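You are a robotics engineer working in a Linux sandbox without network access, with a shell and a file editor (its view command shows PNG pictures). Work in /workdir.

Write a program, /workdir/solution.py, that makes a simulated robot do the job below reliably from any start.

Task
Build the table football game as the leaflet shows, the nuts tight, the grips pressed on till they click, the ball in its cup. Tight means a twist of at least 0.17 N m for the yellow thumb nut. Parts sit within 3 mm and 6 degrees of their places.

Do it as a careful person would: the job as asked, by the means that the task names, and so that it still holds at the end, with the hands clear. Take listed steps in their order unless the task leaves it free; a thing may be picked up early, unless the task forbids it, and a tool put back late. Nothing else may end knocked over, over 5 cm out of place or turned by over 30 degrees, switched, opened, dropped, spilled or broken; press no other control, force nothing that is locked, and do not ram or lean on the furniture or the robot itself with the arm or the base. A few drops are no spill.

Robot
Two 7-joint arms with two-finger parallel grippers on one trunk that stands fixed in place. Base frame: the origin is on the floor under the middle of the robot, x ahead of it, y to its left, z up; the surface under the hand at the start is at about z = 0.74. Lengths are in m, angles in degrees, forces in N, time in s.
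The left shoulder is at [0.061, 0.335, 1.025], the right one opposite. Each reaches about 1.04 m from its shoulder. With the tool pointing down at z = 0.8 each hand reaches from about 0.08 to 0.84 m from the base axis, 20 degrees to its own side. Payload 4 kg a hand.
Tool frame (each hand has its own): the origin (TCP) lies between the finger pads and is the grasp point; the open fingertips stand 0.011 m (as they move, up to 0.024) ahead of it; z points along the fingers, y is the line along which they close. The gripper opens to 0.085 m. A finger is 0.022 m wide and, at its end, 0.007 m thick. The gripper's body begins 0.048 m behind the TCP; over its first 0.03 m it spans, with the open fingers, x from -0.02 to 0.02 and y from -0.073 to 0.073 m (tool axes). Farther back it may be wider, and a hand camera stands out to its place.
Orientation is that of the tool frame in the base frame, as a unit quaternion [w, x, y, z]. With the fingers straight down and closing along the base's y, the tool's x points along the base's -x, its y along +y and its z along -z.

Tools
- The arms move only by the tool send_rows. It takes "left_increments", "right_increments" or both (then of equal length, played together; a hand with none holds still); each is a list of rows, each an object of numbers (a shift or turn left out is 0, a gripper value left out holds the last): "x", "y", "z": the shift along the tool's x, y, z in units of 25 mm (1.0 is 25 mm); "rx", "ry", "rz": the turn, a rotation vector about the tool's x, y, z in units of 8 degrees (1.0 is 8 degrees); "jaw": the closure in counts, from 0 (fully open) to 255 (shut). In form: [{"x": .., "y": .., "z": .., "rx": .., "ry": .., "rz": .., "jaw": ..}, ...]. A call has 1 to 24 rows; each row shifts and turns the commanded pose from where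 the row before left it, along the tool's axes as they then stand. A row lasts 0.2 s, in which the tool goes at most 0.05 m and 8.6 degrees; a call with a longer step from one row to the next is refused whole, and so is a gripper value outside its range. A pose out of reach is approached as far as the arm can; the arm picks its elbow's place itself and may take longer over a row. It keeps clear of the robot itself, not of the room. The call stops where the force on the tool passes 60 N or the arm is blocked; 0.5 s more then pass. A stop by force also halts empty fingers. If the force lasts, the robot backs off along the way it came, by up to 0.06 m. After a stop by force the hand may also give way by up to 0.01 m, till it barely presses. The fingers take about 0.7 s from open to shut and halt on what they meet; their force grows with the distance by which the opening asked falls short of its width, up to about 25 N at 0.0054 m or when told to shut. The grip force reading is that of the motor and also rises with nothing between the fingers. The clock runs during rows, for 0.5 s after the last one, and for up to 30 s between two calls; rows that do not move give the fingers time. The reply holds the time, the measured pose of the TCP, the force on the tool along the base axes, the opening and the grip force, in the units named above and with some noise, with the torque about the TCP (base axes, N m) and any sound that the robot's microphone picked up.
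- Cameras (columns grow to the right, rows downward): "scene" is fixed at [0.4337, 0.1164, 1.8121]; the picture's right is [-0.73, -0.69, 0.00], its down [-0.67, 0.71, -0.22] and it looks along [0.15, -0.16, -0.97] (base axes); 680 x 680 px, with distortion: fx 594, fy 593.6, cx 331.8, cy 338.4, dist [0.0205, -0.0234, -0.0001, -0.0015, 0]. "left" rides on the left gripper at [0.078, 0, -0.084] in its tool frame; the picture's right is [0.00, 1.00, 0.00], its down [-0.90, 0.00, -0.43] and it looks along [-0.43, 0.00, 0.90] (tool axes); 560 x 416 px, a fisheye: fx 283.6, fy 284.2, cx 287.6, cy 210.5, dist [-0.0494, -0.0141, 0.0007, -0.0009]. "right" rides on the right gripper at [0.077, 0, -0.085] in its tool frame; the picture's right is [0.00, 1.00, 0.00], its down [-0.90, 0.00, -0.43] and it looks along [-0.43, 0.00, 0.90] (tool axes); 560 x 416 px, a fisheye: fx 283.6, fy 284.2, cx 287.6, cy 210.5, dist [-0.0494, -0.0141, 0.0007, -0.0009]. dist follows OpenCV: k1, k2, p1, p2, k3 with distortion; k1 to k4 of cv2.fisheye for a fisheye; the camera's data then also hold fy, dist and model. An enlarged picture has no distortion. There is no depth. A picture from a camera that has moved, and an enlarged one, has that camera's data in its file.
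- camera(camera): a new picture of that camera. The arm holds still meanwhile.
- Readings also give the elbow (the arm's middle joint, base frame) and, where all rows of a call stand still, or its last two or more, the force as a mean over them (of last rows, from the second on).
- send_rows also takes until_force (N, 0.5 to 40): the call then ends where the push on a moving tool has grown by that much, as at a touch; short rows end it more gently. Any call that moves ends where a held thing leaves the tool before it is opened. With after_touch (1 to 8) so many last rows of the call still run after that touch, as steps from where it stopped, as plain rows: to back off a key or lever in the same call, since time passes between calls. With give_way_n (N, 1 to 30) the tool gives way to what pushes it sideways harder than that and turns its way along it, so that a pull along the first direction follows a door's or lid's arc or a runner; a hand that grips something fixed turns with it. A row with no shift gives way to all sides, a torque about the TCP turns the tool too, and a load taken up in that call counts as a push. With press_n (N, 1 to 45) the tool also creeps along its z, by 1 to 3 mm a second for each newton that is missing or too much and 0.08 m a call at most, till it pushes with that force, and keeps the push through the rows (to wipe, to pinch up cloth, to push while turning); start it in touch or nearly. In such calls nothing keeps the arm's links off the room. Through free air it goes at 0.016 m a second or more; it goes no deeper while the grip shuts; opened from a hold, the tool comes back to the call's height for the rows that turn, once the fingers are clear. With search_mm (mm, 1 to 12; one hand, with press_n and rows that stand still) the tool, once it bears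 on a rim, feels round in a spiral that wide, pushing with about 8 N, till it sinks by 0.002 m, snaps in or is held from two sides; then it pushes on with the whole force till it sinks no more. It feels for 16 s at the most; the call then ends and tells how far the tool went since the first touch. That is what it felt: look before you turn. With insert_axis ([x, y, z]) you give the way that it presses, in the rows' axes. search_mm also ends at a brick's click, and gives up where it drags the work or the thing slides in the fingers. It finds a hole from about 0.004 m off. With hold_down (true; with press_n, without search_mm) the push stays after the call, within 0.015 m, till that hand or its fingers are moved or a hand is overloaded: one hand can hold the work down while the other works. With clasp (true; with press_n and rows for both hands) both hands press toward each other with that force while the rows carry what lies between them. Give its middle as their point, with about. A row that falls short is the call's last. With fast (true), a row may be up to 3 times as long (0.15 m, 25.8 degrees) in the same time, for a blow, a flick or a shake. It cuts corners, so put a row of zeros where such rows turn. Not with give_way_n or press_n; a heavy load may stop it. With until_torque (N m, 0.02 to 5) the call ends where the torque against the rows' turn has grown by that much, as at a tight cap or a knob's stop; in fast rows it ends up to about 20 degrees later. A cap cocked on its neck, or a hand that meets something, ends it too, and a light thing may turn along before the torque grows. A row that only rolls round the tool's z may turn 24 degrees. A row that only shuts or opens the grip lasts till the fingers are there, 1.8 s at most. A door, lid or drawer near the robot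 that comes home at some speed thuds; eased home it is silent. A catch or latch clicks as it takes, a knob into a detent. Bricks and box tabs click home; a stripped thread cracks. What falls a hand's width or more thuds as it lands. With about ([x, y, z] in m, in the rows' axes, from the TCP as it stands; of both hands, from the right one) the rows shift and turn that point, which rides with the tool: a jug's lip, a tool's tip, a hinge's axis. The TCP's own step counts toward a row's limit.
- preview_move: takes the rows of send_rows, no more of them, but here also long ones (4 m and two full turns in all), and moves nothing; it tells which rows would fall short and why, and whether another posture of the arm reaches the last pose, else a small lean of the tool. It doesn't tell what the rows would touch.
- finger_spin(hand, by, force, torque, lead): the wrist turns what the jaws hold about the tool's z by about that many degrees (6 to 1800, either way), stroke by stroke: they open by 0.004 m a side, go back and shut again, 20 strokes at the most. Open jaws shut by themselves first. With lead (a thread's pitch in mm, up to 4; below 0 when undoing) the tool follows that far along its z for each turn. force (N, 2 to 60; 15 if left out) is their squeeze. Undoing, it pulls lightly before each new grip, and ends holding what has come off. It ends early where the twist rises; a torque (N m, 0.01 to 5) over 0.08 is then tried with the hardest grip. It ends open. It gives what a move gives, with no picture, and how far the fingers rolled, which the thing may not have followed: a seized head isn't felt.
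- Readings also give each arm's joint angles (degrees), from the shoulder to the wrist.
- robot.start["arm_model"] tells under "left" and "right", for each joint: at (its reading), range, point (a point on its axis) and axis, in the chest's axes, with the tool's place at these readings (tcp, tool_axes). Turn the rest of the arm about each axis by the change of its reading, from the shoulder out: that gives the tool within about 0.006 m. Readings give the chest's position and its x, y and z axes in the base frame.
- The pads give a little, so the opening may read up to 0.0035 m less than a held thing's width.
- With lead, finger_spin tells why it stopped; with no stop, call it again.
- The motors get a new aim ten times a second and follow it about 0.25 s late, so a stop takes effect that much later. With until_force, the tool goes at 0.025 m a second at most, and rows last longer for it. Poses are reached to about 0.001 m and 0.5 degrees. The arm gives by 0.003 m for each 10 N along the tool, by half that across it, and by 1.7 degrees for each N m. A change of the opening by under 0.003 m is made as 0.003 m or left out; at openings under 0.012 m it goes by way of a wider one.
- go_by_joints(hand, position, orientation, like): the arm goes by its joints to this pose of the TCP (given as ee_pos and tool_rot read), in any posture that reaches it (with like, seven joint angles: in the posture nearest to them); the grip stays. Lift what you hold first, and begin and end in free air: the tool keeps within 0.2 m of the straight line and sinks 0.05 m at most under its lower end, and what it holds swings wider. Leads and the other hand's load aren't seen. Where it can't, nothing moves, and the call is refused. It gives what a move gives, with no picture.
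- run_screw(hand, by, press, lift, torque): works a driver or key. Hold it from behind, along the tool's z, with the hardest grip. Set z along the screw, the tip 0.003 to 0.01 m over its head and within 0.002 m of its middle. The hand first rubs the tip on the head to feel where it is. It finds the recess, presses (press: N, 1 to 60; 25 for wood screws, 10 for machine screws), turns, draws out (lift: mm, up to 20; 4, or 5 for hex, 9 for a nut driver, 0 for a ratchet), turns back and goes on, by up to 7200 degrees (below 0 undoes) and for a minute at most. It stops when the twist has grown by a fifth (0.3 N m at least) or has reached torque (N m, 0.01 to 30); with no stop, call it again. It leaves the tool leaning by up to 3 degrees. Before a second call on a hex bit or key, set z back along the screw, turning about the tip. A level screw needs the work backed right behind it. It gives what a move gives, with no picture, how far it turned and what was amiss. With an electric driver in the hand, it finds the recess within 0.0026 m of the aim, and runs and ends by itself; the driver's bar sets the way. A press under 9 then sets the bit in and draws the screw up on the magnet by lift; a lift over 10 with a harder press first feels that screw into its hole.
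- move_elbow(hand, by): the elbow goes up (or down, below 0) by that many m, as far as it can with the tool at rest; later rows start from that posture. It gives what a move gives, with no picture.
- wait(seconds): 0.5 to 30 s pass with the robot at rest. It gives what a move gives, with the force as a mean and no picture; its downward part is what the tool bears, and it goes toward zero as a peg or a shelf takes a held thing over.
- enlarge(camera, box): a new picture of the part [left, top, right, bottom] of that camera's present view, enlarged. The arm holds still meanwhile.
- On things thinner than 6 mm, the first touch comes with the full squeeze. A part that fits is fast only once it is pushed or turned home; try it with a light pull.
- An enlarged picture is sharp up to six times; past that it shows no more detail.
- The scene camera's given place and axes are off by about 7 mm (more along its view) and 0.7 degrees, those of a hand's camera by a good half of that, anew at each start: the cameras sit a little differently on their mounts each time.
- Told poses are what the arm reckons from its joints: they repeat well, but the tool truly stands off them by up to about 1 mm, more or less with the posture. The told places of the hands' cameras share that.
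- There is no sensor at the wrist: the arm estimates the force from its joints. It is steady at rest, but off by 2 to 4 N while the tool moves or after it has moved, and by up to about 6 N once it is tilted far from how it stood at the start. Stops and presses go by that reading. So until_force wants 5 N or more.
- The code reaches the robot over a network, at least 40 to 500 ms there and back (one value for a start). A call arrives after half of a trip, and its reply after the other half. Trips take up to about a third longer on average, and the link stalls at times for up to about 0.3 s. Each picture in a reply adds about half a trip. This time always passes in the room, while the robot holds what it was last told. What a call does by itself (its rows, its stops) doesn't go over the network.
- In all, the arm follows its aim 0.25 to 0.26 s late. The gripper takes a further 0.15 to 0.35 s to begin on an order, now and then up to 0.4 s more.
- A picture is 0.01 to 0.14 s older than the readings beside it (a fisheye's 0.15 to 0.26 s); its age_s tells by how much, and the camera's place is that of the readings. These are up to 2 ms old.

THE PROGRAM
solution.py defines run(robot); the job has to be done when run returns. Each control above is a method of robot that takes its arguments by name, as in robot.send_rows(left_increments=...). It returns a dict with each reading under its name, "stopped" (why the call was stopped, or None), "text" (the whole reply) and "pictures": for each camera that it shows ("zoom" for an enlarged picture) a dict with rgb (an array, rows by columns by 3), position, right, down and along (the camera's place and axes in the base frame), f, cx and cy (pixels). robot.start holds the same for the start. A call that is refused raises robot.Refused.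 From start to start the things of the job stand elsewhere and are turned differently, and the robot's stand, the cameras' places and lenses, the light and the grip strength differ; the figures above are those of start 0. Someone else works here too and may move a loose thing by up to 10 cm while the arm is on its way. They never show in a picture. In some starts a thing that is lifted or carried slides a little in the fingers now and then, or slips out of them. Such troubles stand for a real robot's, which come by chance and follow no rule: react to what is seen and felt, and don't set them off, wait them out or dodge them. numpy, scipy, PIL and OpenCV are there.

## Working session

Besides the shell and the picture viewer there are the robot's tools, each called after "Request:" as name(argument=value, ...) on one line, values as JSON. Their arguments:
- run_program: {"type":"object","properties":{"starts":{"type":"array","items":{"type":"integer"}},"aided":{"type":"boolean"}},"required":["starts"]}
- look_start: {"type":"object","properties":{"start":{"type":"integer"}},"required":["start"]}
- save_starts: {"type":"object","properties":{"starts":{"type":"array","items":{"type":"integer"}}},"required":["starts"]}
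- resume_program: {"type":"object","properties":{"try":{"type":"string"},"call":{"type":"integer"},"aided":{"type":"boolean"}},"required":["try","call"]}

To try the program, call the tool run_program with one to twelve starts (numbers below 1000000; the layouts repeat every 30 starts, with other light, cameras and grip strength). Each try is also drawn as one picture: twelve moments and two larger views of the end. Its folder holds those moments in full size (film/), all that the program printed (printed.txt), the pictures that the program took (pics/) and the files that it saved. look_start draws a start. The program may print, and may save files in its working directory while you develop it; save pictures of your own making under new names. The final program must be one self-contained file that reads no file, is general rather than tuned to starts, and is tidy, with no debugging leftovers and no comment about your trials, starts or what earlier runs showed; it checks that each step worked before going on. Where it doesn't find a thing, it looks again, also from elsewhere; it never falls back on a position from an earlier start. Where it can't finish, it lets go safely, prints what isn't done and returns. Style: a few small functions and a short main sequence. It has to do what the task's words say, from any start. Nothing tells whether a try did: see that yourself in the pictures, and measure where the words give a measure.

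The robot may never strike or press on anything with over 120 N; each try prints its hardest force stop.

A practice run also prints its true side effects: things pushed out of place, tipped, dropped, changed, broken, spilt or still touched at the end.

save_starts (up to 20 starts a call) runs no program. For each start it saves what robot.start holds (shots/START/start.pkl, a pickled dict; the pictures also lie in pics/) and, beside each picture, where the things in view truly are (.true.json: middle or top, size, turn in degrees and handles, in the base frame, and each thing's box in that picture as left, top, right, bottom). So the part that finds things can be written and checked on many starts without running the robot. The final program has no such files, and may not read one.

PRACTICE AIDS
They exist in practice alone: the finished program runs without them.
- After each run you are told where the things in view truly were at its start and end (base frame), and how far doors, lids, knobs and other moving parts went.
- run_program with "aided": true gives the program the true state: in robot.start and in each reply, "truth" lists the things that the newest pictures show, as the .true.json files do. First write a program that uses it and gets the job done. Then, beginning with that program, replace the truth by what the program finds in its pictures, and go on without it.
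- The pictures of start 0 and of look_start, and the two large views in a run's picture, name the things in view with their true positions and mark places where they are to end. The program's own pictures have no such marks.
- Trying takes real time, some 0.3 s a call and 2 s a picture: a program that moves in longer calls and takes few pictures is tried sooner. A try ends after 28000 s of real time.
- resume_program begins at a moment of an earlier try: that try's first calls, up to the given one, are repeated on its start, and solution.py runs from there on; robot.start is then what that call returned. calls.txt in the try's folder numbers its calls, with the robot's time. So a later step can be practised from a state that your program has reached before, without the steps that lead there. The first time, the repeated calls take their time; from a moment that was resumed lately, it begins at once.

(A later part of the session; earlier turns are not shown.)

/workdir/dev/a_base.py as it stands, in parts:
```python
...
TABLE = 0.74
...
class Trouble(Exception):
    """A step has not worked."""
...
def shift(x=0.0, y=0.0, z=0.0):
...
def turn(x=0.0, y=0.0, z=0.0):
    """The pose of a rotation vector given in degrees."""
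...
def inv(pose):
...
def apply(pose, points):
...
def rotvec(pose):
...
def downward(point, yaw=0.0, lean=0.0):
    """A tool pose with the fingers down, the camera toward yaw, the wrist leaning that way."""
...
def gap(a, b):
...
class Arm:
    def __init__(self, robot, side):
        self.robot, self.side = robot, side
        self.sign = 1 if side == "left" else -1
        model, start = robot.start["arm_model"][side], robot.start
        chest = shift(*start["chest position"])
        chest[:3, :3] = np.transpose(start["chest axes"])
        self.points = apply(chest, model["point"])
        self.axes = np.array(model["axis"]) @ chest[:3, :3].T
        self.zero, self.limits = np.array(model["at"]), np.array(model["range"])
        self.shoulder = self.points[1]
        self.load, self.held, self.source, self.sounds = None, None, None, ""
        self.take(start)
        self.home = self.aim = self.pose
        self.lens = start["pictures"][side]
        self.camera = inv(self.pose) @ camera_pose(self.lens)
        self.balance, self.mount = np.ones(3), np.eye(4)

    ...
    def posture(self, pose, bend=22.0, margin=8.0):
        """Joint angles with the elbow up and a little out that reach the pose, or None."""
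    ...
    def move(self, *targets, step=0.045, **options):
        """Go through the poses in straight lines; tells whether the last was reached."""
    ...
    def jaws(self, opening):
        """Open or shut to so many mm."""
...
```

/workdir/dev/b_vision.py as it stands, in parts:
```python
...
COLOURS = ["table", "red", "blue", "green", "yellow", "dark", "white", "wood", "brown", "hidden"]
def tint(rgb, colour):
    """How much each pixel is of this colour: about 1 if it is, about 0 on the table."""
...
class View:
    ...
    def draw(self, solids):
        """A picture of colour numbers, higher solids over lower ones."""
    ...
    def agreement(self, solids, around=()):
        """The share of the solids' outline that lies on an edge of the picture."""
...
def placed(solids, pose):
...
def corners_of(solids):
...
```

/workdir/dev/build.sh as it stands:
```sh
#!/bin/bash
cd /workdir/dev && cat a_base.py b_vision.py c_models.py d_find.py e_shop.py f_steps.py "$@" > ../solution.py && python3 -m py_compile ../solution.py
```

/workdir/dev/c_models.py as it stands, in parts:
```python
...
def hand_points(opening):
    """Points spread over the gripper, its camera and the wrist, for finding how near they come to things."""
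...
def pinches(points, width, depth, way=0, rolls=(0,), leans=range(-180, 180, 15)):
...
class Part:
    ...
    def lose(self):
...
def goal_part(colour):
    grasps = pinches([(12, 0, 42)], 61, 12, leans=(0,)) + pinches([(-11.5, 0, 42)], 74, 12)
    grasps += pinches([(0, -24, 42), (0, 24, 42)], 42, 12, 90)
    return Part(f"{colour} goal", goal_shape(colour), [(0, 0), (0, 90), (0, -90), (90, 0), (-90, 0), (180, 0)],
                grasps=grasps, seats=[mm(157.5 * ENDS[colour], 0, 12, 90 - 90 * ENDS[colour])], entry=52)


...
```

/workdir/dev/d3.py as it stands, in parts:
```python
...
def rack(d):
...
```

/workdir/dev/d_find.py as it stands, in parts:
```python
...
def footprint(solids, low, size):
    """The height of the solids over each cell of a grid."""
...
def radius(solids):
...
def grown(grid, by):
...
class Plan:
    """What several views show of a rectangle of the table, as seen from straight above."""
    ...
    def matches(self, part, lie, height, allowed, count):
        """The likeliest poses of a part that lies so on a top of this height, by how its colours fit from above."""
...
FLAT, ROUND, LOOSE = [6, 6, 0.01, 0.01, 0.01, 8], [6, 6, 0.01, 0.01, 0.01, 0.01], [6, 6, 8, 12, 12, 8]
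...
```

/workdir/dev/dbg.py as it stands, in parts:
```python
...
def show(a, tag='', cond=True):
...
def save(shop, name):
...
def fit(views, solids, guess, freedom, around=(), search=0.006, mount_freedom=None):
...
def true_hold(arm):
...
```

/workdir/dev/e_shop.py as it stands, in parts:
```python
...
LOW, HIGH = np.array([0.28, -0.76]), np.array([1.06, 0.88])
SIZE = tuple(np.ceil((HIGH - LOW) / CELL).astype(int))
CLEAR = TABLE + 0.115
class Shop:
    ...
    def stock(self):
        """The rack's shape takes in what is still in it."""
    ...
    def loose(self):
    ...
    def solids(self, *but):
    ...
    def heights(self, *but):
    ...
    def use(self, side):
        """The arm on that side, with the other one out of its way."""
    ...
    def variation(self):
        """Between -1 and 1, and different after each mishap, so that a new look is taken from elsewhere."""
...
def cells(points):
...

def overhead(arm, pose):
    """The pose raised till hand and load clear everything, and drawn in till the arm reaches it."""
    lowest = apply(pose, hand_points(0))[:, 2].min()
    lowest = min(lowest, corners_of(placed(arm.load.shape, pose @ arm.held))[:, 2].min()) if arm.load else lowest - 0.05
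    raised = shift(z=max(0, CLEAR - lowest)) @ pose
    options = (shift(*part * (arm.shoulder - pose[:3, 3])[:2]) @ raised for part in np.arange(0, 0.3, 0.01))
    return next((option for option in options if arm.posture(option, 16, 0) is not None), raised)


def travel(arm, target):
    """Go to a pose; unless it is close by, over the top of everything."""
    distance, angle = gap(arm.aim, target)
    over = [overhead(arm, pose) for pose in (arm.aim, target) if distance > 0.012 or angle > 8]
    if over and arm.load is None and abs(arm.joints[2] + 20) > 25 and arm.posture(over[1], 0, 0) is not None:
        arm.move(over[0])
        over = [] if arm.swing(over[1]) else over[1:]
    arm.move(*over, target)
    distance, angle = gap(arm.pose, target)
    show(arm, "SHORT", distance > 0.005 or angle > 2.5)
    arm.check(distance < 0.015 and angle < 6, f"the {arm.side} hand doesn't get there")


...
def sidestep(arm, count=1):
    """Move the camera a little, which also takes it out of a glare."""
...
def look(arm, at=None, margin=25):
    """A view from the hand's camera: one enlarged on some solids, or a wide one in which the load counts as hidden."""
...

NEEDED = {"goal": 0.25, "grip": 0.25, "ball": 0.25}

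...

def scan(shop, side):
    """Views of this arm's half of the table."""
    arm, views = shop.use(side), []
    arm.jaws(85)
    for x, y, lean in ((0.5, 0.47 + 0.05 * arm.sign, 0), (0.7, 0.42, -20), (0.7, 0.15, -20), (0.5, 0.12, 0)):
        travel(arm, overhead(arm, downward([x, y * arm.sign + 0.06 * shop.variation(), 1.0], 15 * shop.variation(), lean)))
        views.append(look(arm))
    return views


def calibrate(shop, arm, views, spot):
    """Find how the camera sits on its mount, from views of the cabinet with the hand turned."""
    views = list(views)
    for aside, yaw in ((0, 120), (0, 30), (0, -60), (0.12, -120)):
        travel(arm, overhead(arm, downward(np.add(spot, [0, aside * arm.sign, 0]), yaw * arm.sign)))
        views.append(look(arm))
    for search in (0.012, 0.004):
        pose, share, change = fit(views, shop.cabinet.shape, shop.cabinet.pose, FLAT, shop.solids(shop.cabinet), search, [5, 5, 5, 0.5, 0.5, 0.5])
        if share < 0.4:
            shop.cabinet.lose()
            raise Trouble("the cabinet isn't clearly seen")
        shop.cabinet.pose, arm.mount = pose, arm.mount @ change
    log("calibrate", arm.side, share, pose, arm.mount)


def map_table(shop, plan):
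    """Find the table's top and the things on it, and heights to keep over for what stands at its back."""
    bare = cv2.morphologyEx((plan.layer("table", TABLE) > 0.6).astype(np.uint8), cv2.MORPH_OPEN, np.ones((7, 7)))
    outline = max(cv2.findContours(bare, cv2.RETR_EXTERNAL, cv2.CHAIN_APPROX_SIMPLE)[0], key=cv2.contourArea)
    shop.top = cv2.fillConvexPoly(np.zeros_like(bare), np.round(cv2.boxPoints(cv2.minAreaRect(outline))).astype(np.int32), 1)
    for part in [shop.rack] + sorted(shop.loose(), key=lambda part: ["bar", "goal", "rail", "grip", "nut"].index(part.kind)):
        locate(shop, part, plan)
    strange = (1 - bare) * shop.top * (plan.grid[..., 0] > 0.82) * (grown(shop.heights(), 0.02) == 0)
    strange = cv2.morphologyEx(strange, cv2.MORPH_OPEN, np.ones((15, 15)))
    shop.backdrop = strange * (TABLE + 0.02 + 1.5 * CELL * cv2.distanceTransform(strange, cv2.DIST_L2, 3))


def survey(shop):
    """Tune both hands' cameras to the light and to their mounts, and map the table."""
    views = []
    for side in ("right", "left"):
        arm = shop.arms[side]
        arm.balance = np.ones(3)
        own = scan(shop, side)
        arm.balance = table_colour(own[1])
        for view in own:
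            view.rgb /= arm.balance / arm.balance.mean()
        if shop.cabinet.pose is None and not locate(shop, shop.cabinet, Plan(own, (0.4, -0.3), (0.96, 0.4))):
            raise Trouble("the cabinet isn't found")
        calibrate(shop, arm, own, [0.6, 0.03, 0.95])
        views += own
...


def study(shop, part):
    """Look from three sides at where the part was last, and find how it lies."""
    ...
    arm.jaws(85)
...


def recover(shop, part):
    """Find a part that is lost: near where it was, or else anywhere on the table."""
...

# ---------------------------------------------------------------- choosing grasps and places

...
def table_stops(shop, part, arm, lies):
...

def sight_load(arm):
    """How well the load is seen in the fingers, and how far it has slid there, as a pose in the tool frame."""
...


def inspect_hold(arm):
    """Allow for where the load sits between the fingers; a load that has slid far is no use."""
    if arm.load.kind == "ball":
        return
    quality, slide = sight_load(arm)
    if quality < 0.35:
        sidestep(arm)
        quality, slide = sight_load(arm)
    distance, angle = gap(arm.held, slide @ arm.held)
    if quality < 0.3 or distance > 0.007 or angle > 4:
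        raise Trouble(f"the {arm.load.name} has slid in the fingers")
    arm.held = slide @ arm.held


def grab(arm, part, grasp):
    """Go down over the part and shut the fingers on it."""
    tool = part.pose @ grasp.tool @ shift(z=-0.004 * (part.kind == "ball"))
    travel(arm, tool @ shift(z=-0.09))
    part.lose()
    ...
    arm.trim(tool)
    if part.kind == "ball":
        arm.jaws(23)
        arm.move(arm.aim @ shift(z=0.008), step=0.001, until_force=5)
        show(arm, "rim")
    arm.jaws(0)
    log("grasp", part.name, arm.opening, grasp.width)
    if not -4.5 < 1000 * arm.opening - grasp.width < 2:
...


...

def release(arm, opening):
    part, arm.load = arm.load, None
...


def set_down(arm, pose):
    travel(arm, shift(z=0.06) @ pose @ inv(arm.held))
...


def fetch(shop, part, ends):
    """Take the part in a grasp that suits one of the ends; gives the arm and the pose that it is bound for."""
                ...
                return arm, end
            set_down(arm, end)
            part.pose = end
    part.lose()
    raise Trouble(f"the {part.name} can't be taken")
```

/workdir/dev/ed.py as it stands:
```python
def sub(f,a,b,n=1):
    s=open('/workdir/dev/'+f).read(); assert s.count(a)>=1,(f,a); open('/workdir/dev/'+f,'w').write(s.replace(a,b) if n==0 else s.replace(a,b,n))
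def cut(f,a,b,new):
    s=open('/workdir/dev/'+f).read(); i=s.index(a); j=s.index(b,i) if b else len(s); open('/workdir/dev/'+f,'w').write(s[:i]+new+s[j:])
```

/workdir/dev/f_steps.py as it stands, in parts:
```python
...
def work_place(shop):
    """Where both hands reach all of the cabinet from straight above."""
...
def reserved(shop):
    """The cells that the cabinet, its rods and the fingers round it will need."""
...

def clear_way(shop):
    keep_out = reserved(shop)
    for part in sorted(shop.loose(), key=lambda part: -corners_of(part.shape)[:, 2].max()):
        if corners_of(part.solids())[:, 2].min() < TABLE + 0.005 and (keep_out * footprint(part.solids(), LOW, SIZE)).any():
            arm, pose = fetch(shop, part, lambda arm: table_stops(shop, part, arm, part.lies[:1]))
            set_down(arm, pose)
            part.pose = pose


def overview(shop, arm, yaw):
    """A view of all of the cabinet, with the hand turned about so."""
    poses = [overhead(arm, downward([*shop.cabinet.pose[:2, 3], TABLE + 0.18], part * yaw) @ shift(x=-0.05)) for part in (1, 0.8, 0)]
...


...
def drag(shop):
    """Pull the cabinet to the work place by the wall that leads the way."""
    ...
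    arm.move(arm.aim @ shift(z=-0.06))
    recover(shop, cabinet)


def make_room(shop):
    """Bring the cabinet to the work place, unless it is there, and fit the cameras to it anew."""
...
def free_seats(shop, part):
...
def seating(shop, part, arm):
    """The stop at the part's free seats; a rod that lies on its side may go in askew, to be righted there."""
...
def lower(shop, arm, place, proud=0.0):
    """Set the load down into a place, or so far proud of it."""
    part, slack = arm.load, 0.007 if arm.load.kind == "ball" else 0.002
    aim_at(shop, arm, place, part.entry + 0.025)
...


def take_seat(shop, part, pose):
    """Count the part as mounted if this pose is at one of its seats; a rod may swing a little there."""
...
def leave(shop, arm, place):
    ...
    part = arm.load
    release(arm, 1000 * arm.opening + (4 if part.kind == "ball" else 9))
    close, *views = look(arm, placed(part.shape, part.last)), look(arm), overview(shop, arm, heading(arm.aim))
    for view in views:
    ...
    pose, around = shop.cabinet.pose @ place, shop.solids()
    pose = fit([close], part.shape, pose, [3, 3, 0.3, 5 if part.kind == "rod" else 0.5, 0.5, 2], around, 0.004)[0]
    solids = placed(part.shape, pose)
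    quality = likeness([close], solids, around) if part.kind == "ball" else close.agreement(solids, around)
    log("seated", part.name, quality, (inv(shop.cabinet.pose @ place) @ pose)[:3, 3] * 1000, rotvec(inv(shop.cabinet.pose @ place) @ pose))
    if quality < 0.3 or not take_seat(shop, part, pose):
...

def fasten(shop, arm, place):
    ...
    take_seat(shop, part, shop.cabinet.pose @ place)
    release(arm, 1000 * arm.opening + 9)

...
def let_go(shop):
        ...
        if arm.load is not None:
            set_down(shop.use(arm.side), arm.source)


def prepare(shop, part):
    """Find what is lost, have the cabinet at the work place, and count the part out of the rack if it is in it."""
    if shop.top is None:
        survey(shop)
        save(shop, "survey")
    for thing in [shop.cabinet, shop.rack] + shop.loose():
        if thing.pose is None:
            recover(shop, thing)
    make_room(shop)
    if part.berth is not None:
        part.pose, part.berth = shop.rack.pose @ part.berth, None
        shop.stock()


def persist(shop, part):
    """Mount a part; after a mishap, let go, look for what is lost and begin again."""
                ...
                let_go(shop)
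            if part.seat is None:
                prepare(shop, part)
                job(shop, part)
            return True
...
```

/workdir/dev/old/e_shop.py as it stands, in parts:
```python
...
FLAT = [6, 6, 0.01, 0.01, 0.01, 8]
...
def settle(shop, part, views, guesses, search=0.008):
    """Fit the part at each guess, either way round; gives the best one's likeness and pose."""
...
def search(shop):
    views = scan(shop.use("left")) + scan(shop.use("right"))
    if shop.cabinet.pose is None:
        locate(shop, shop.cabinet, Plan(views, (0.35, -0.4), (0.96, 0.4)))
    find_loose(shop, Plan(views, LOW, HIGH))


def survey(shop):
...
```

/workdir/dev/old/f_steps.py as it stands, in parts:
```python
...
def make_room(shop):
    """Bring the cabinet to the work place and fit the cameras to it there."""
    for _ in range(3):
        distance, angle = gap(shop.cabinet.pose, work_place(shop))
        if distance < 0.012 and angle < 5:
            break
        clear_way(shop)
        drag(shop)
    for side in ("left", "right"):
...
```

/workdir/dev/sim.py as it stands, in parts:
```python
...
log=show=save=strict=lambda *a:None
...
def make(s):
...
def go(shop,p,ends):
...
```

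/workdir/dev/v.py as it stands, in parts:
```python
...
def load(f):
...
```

```bash
cd /workdir/dev; python3 - <<'EOF'
from ed import *
sub('c_models.py','pinches([(-11.5, 0, 42)], 74, 12)','pinches([(-11.5, 0, 42), (-11.5, 0, 26)], 74, 12)')
cut('e_shop.py','def overhead(','def travel','''def overhead(arm, pose):
    """The pose raised till hand and load clear everything, and drawn in till the arm reaches it."""
    lowest = apply(pose, hand_points(0))[:, 2].min()
    lowest = min(lowest, corners_of(placed(arm.load.shape, pose @ arm.held))[:, 2].min()) if arm.load else lowest - 0.05
    raised = shift(z=max(0, CLEAR - lowest)) @ pose
    options = (shift(*part * (arm.shoulder - pose[:3, 3])[:2]) @ raised for part in np.arange(0, 0.4, 0.01))
    return next((option for option in options if arm.posture(option, 16, 0) is not None), raised)


''')
cut('e_shop.py','NEEDED = ','def scan(','''NEEDED, SURE = {"goal": 0.25, "grip": 0.25, "ball": 0.25}, 0.4


def touches(solids, others):
    return (footprint(solids, LOW, SIZE) * footprint(others, LOW, SIZE)).any()


def locate(shop, part, plan, anyhow=False):
    """The quality and pose of the best match for the part where nothing else is known to be.

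    It is sought standing on the table or, with anyhow, lying in any way on anything.
    """
    around, table = shop.solids(part), (plan.grid[..., 0] < 0.96) * (1 if shop.top is None else shop.top[cells(plan.grid)].T)
    tops = {TABLE: table * (grown(footprint(around, plan.low, plan.size), 0.004) == 0)}
    anyhow = anyhow and part.seats
    if anyhow:
        near = grown(footprint(shop.cabinet.solids() + shop.rack.solids(), plan.low, plan.size), 0.02) > 0
        tops.update({TABLE + height: near for height in ((0.012, 0.046, 0.062) if part.kind == "ball" else (0.012, 0.062, 0.076))})
    guesses = [guess for lie in (part.lies + part.hangs if anyhow else part.lies[:1]) for height, allowed in tops.items()
               if allowed.any() for guess in plan.matches(part, lie, height, allowed, 2 if anyhow else 3)]
    results = settle(part, plan.views, guesses, around)
    leaning = [pose for _, pose in results[:5] if anyhow and pose is not None and touches(placed(part.shape, pose), around)]
    tilted = settle(part, plan.views, leaning, around, LOOSE, turns=1)
    log("locate", part.name, *results[:3], "tilted", *tilted[:2])
    quality, pose = results[0] if results[0][0] > 0.85 * tilted[0][0] else tilted[0]
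    return quality, pose if quality > NEEDED.get(part.kind, 0.15) else None


''')
cut('e_shop.py','def calibrate(','def map_table','''def calibrate(shop, arm, views, spot):
    """Find how the camera sits on its mount, from views of the cabinet with the hand turned."""
    views, pose, mount = list(views), shop.cabinet.pose, arm.mount
    for aside, yaw in ((0, 120), (0, 30), (0, -60), (0.12, -120)):
        travel(arm, overhead(arm, downward(np.add(spot, [0, aside * arm.sign, 0]), yaw * arm.sign)))
        views.append(look(arm))
    for search in (0.012, 0.004):
        pose, share, change = fit(views, shop.cabinet.shape, pose, FLAT, shop.solids(shop.cabinet), search, [5, 5, 5, 0.5, 0.5, 0.5])
        mount = mount @ change
    log("calibrate", arm.side, share, pose, mount)
    if share > 0.85 * arm.fitness:
        shop.cabinet.pose, arm.mount, arm.fitness = pose, mount, share


''')
sub('a_base.py','self.balance, self.mount = np.ones(3), np.eye(4)','self.balance, self.mount, self.fitness = np.ones(3), np.eye(4), 0.5')
sub('e_shop.py','''        locate(shop, part, plan)
    strange''','''        part.pose = locate(shop, part, plan)[1]
    strange''')
sub('e_shop.py','''        if shop.cabinet.pose is None and not locate(shop, shop.cabinet, Plan(own, (0.4, -0.3), (0.96, 0.4))):
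            raise Trouble("the cabinet isn't found")
''','''        if shop.cabinet.pose is None:
            shop.cabinet.pose = locate(shop, shop.cabinet, Plan(own, (0.4, -0.3), (0.96, 0.4)))[1]
        if shop.cabinet.pose is None:
            raise Trouble("the cabinet isn't found")
''')
cut('e_shop.py','def study(','# ---------------------------------------------------------------- choosing','''def study(shop, part, near):
    """Look at a place from three sides; gives the quality and pose of the best match for the part there."""
    point, reach = np.clip(near[:2, 3], [0.42, -0.62], [0.92, 0.72]), 0.11 + radius(part.shape)
    arm, views = shop.use("left" if point[1] > 0 else "right"), []
    bearing = np.degrees(np.arctan2(*(point - arm.shoulder[:2])[::-1]))
    square = placed([("hidden", np.array([[x, y, 0] for x in (-reach, reach) for y in (-reach, reach)]))], shift(*point, TABLE + 0.03))
    arm.jaws(85)
    for yaw in np.array([-100, 0, 100]) + 25 * shop.variation():
        poses = [shift(*point, TABLE) @ turn(z=bearing) @ turn(y=-lean) @ downward([0, 0, 0.17 + 0.3 * reach], yaw) @ shift(x=0.04)
                 for lean in range(0, 50, 8)]
        travel(arm, overhead(arm, next((pose for pose in poses if arm.posture(pose) is not None), poses[0])))
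        views.append(look(arm, square, 0))
    return locate(shop, part, Plan(views, point - reach, point + reach, shop.solids()), anyhow=True)


def review(shop):
    """Look over the table again, and search for what isn't where it should be: near there, or else anywhere."""
    views, things = scan(shop, "left") + scan(shop, "right"), [shop.cabinet, shop.rack] + shop.loose()
    for thing in things:
        quality = thing.pose is not None and settle(thing, views, [thing.pose], shop.solids(thing), turns=1)[0][0]
        log("review", thing.name, quality)
        if quality < 0.25:
            thing.lose()
    for thing in (thing for thing in things if thing.pose is None):
        finds = [(0.0, None) if thing.last is None else study(shop, thing, thing.last)]
        if finds[0][0] < SURE and (guess := locate(shop, thing, Plan(views, LOW, HIGH, shop.solids()), anyhow=True)[1]) is not None:
            finds.append(study(shop, thing, guess))
        thing.pose = max(finds, key=lambda find: find[0])[1]


''')
cut('e_shop.py','def sight_load','def grab','''def inspect_hold(arm):
    """Allow for where the load sits between the fingers; a load that has slid or turned there is no use."""
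    shape = placed(arm.load.shape, arm.held)
    for count in range(2 if arm.load.kind != "ball" else 0):
        if count:
            sidestep(arm)
        view = look(arm, placed(shape, arm.pose), 35)
        poses = [fit([view], shape, arm.pose, freedom, search=0.005)[0] for freedom in ([2, 0.5, 0.01, 0.01, 0.01, 0.01], [4, 0.5, 3, 0.01, 4, 0.01])]
        shifted, slid = (view.agreement(placed(shape, pose)) for pose in poses)
        log("hold", arm.load.name, view.agreement(placed(shape, arm.pose)), shifted, slid, *[(inv(arm.pose) @ p)[:3, 3] * 1000 for p in poses], rotvec(inv(arm.pose) @ poses[1])[1], true_hold(arm))
        if shifted > max(0.3, slid - 0.25) and gap(arm.pose, poses[0])[0] < 0.004:
            arm.held = inv(arm.pose) @ poses[0] @ arm.held
            return
    if arm.load.kind != "ball":
        raise Trouble(f"the {arm.load.name} has slid in the fingers")


''')
cut('e_shop.py','def set_down','def fetch','''def touch_down(arm, pose):
    """Lower the load to a pose; tells whether it got there before it bore on something."""
    tool = pose @ inv(arm.held)
    travel(arm, shift(z=0.06) @ tool)
    arm.move(shift(z=-0.006) @ tool, until_force=6)
    show(arm, "set down")
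    return arm.pose[2, 3] - tool[2, 3] < 0.005


def set_down(arm, pose):
    part = arm.load
    if not touch_down(arm, pose):
        raise Trouble(f"something is in the way of the {part.name}")
    release(arm, 14)
    part.pose = pose


''')
cut('e_shop.py','def release(','def touch_down','''def release(arm, by=9):
    """Open the fingers by so many mm and draw them back."""
    part, arm.load = arm.load, None
    part.last = arm.pose @ arm.held
    arm.jaws(1000 * arm.opening + (4 if part.kind == "ball" else by))
    arm.move(arm.aim @ shift(z=-0.06))


''')
sub('e_shop.py','''            set_down(arm, end)
            part.pose = end
''','''            set_down(arm, end)
''')
cut('f_steps.py','def clear_way','def overview','''def clear_way(shop):
    """Put aside what lies where the cabinet will go; tells whether there was anything."""
    keep_out = reserved(shop)
    parts = [part for part in shop.loose() if part.pose is not None and corners_of(part.solids())[:, 2].min() < TABLE + 0.005
             and (keep_out * footprint(part.solids(), LOW, SIZE)).any()]
    for part in sorted(parts, key=lambda part: -corners_of(part.shape)[:, 2].max()):
        set_down(*fetch(shop, part, lambda arm: table_stops(shop, part, arm, part.lies[:1])))
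    return bool(parts)


''')
sub('f_steps.py','''    recover(shop, cabinet)
''','''    cabinet.pose = study(shop, cabinet, cabinet.last)[1]
    need(cabinet)
''')
sub('f_steps.py','''        clear_way(shop)
        drag(shop)
''','''        for _ in range(3):
            if clear_way(shop):
                review(shop)
                need(shop.cabinet)
        drag(shop)
''')
sub('e_shop.py','def review(','''def need(*things):
    for thing in things:
        if thing.pose is None:
            raise Trouble(f"the {thing.name} isn't found")


def review(''')
sub('e_shop.py','''        if shop.cabinet.pose is None:
            raise Trouble("the cabinet isn't found")
''','''        need(shop.cabinet)
''')
sub('f_steps.py','part, slack = arm.load, 0.007 if arm.load.kind == "ball" else 0.002','part, slack = arm.load, {"goal": 0.04, "ball": 0.007}.get(arm.load.kind, 0.002)')
sub('f_steps.py','''        shop.cabinet.lose()
        raise Trouble(f"the {part.name} doesn't go in")''','''        shop.cabinet.lose()
        raise Trouble(f"the {part.name} doesn't go in")''')
sub('f_steps.py','    release(arm, 1000 * arm.opening + (4 if part.kind == "ball" else 9))\n','    release(arm)\n')
sub('f_steps.py','release(arm, 1000 * arm.opening + 9)','release(arm)',0)
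sub('f_steps.py','''            set_down(shop.use(arm.side), arm.source)
''','''            touch_down(shop.use(arm.side), arm.source)
            release(arm)
''')
cut('f_steps.py','    pose = fit([close]','    log("seated"','''    if part.kind == "ball":
        quality = tint(close.rgb[close.draw(placed(part.shape, pose) + around) == COLOURS.index("white")], "white").mean() - 0.3
    else:
        pose = fit([close], part.shape, pose, [3, 3, 0.3, 5 if part.kind == "rod" else 0.5, 0.5, 2], around, 0.004)[0]
        quality = close.agreement(placed(part.shape, pose), around)
''')
cut('f_steps.py','def prepare(','def persist','''def prepare(shop, part):
    """Have the cabinet at the work place, and count the part out of the rack if it is in it."""
    need(shop.cabinet)
    make_room(shop)
    if part.berth is not None:
        need(shop.rack)
        part.pose, part.berth = shop.rack.pose @ part.berth, None
        shop.stock()
    need(part)


''')
sub('f_steps.py','''            if part.seat is None:
                prepare(shop, part)
''','''            if shop.top is None:
                survey(shop)
                save(shop, "survey")
            elif attempt:
                review(shop)
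            if part.seat is None:
                prepare(shop, part)
''')
EOF
./build.sh dbg.py x4.py
cat > sim2.py <<'EOF'
# offline planner check for dropped parts: sim2.py layouts...
import sys,collections
A=sys.argv[1:];sys.argv=sys.argv[:1]
exec(open('/workdir/dev/sim.py').read())
for s in map(int,A):
    shop=make(s);rng=np.random.default_rng(s);o=[];ko=reserved(shop)
    for p in sorted(shop.loose(), key=lambda part: -corners_of(part.shape)[:, 2].max()):
        if (ko*footprint(p.solids(),LOW,SIZE)).any(): go(shop,p,lambda arm: table_stops(shop,p,arm,p.lies[:1]))
    shop.cabinet.pose=work_place(shop)
    for i,p in enumerate(shop.parts):
        if p.berth is not None: p.pose,p.berth=shop.rack.pose@p.berth,None;shop.stock()
        keep=p.pose
        if i in (0,3,6,8,12,16):
          for k,lie in enumerate(p.lies):
            for _ in range(200):
                t=rng.uniform(0,.6);c=keep[:2,3]*(1-t)+shop.cabinet.pose[:2,3]*t+rng.normal(0,.04,2)
                P=shift(*c,TABLE)@turn(z=rng.uniform(0,360))@lie;fp=footprint(placed(p.shape,P),LOW,SIZE)
                if not (grown(shop.heights(p),.002)*fp).any() and shop.top[cells(c)]: break
            else: continue
            p.pose=P;t=time.time()
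            d=(cv2.distanceTransform((shop.heights(p)==0).astype('u1'),cv2.DIST_L2,3)[fp>0].min()*2)
            try: r=go(shop,p,lambda arm: seating(shop,p,arm)) or 'LONG'
            except Trouble: r='FAIL@%.2f,%.2f,gap%d'%(*c,d)
            o.append('%s%d:%s'%(p.kind,k,r if r[0] in 'FL' else r.count('>')))
        p.pose=keep;take_seat(shop,p,shop.cabinet.pose@free_seats(shop,p)[0])
    print(s,*o,flush=True)
EOF
nproc; time (for s in 0 3 6 9 13 16 18 21; do OMP_NUM_THREADS=1 python3 sim2.py $s & done; wait)
```

```text
2
18 goal0:0 goal1:2 goal2:FAIL@0.86,-0.22,gap71 goal3:1 goal4:FAIL@0.81,-0.25,gap40 goal5:FAIL@0.65,-0.14,gap21 rod0:0 rod1:0 rail0:0 nut0:0 nut1:1 nut2:FAIL@0.52,-0.30,gap17 grip0:FAIL@0.64,-0.20,gap13 grip1:1 grip2:FAIL@0.63,-0.19,gap11 bar0:0 bar1:FAIL@0.68,-0.31,gap56
3 goal0:0 goal1:1 goal2:FAIL@0.58,-0.29,gap7 goal3:1 goal4:1 goal5:2 rod0:1 rod1:0 rail0:0 nut0:0 nut1:FAIL@0.52,-0.29,gap21 nut2:FAIL@0.54,-0.26,gap13 grip0:0 grip1:1 grip2:1 bar0:0 bar1:1
9 goal0:0 goal1:2 goal2:FAIL@0.54,-0.30,gap10 goal3:1 goal4:1 goal5:2 rod0:0 rod1:0 rail0:0 nut0:0 nut1:1 nut2:FAIL@0.73,-0.30,gap7 grip0:0 grip1:1 grip2:1 bar0:0 bar1:1
0 goal0:0 goal1:1 goal2:FAIL@0.72,-0.19,gap72 goal3:2 goal4:1 goal5:2 rod0:0 rod1:0 rail0:0 nut0:0 nut1:1 nut2:2 grip0:0 grip1:1 grip2:1 bar0:0 bar1:1
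6 goal0:0 goal1:1 goal2:FAIL@0.62,-0.53,gap5 goal3:2 goal4:1 goal5:2 rod0:0 rod1:1 rail0:0 nut0:1 nut1:FAIL@0.66,-0.13,gap5 nut2:2 grip0:FAIL@0.77,-0.29,gap15 grip1:1 grip2:1 bar0:0 bar1:1
21 goal0:0 goal1:2 goal2:FAIL@0.84,-0.29,gap40 goal3:1 goal4:1 goal5:2 rod0:0 rod1:0 rail0:0 nut0:0 nut1:FAIL@0.56,-0.35,gap2 nut2:FAIL@0.56,-0.30,gap17 grip0:0 grip1:1 grip2:1 bar0:0 bar1:1
13 goal0:0 goal1:2 goal2:FAIL@0.64,-0.55,gap13 goal3:2 goal4:1 goal5:2 rod0:0 rod1:0 rail0:0 nut0:0 nut1:2 nut2:2 grip0:1 grip1:1 grip2:1 bar0:0 bar1:1
16 goal0:0 goal1:2 goal2:FAIL@0.67,-0.43,gap11 goal3:2 goal4:2 goal5:FAIL@0.69,-0.24,gap23 rod0:0 rod1:0 rail0:0 nut0:1 nut1:2 nut2:FAIL@0.69,-0.26,gap30 grip0:FAIL@0.64,-0.47,gap13 grip1:1 grip2:1 bar0:0 bar1:2
real	4m58.334s
user	9m38.480s
sys	0m1.962s
```

```bash
cd /workdir; ls dev; wc -l dev/*.py; cat dev/build.sh
```

```text
[ctx3] grip slides on freely, force only in last 1.5mm, snap between 9 and 25 N; arms soft (0.55 mm/N) -> push both hands by position. search_mm tilts tool 9deg: avoid for grips. nut total roll ~2170deg. full run ~20 min real. log/show calls must stay on own lines (stripped mechanically).
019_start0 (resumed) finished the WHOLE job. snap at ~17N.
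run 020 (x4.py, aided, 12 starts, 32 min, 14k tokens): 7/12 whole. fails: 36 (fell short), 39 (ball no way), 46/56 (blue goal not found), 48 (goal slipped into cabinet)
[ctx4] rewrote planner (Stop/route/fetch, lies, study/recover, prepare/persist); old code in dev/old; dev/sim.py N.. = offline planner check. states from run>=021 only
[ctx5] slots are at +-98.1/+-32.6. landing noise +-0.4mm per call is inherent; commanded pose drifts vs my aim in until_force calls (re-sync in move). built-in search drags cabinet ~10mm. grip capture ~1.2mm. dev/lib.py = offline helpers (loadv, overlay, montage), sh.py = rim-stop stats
a_base.py
b_vision.py
build.sh
c_models.py
d1.py
d10.py
d11.py
d2.py
d3.py
d4.py
d5.py
d6.py
d7.py
d8.py
d9.py
d_find.py
dbg.py
dims.py
e1.py
e2.py
e3.py
e4.py
e_shop.py
ed.py
f_steps.py
g1.py
g2.py
g3.py
lib.py
lib0.py
m0.png
m1.png
mont.py
mountL23.pkl
mountR23.pkl
old
rect.py
s1.txt
s2.txt
sh.py
sim.py
sim2.py
st.py
t0.py
t1.py
t2.py
v.png
v.py
w.py
x1.py
x2.py
x3.py
x4.py
x5.py
   214 dev/a_base.py
   184 dev/b_vision.py
   218 dev/c_models.py
    24 dev/d1.py
     8 dev/d10.py
     9 dev/d11.py
    59 dev/d2.py
    35 dev/d3.py
    23 dev/d4.py
    25 dev/d5.py
    13 dev/d6.py
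     5 dev/d7.py
    26 dev/d8.py
    15 dev/d9.py
   104 dev/d_find.py
    91 dev/dbg.py
    72 dev/dims.py
    13 dev/e1.py
    48 dev/e2.py
    29 dev/e3.py
    13 dev/e4.py
   419 dev/e_shop.py
     4 dev/ed.py
   359 dev/f_steps.py
    10 dev/g1.py
    17 dev/g2.py
    17 dev/g3.py
    24 dev/lib.py
    52 dev/lib0.py
    15 dev/mont.py
    33 dev/rect.py
    15 dev/sh.py
    52 dev/sim.py
    26 dev/sim2.py
    21 dev/st.py
    18 dev/t0.py
    18 dev/t1.py
     9 dev/t2.py
    11 dev/v.py
    10 dev/w.py
    11 dev/x1.py
     6 dev/x2.py
     8 dev/x3.py
     8 dev/x4.py
    25 dev/x5.py
  2416 total
#!/bin/bash
cd /workdir/dev && cat a_base.py b_vision.py c_models.py d_find.py e_shop.py f_steps.py "$@" > ../solution.py && python3 -m py_compile ../solution.py
```

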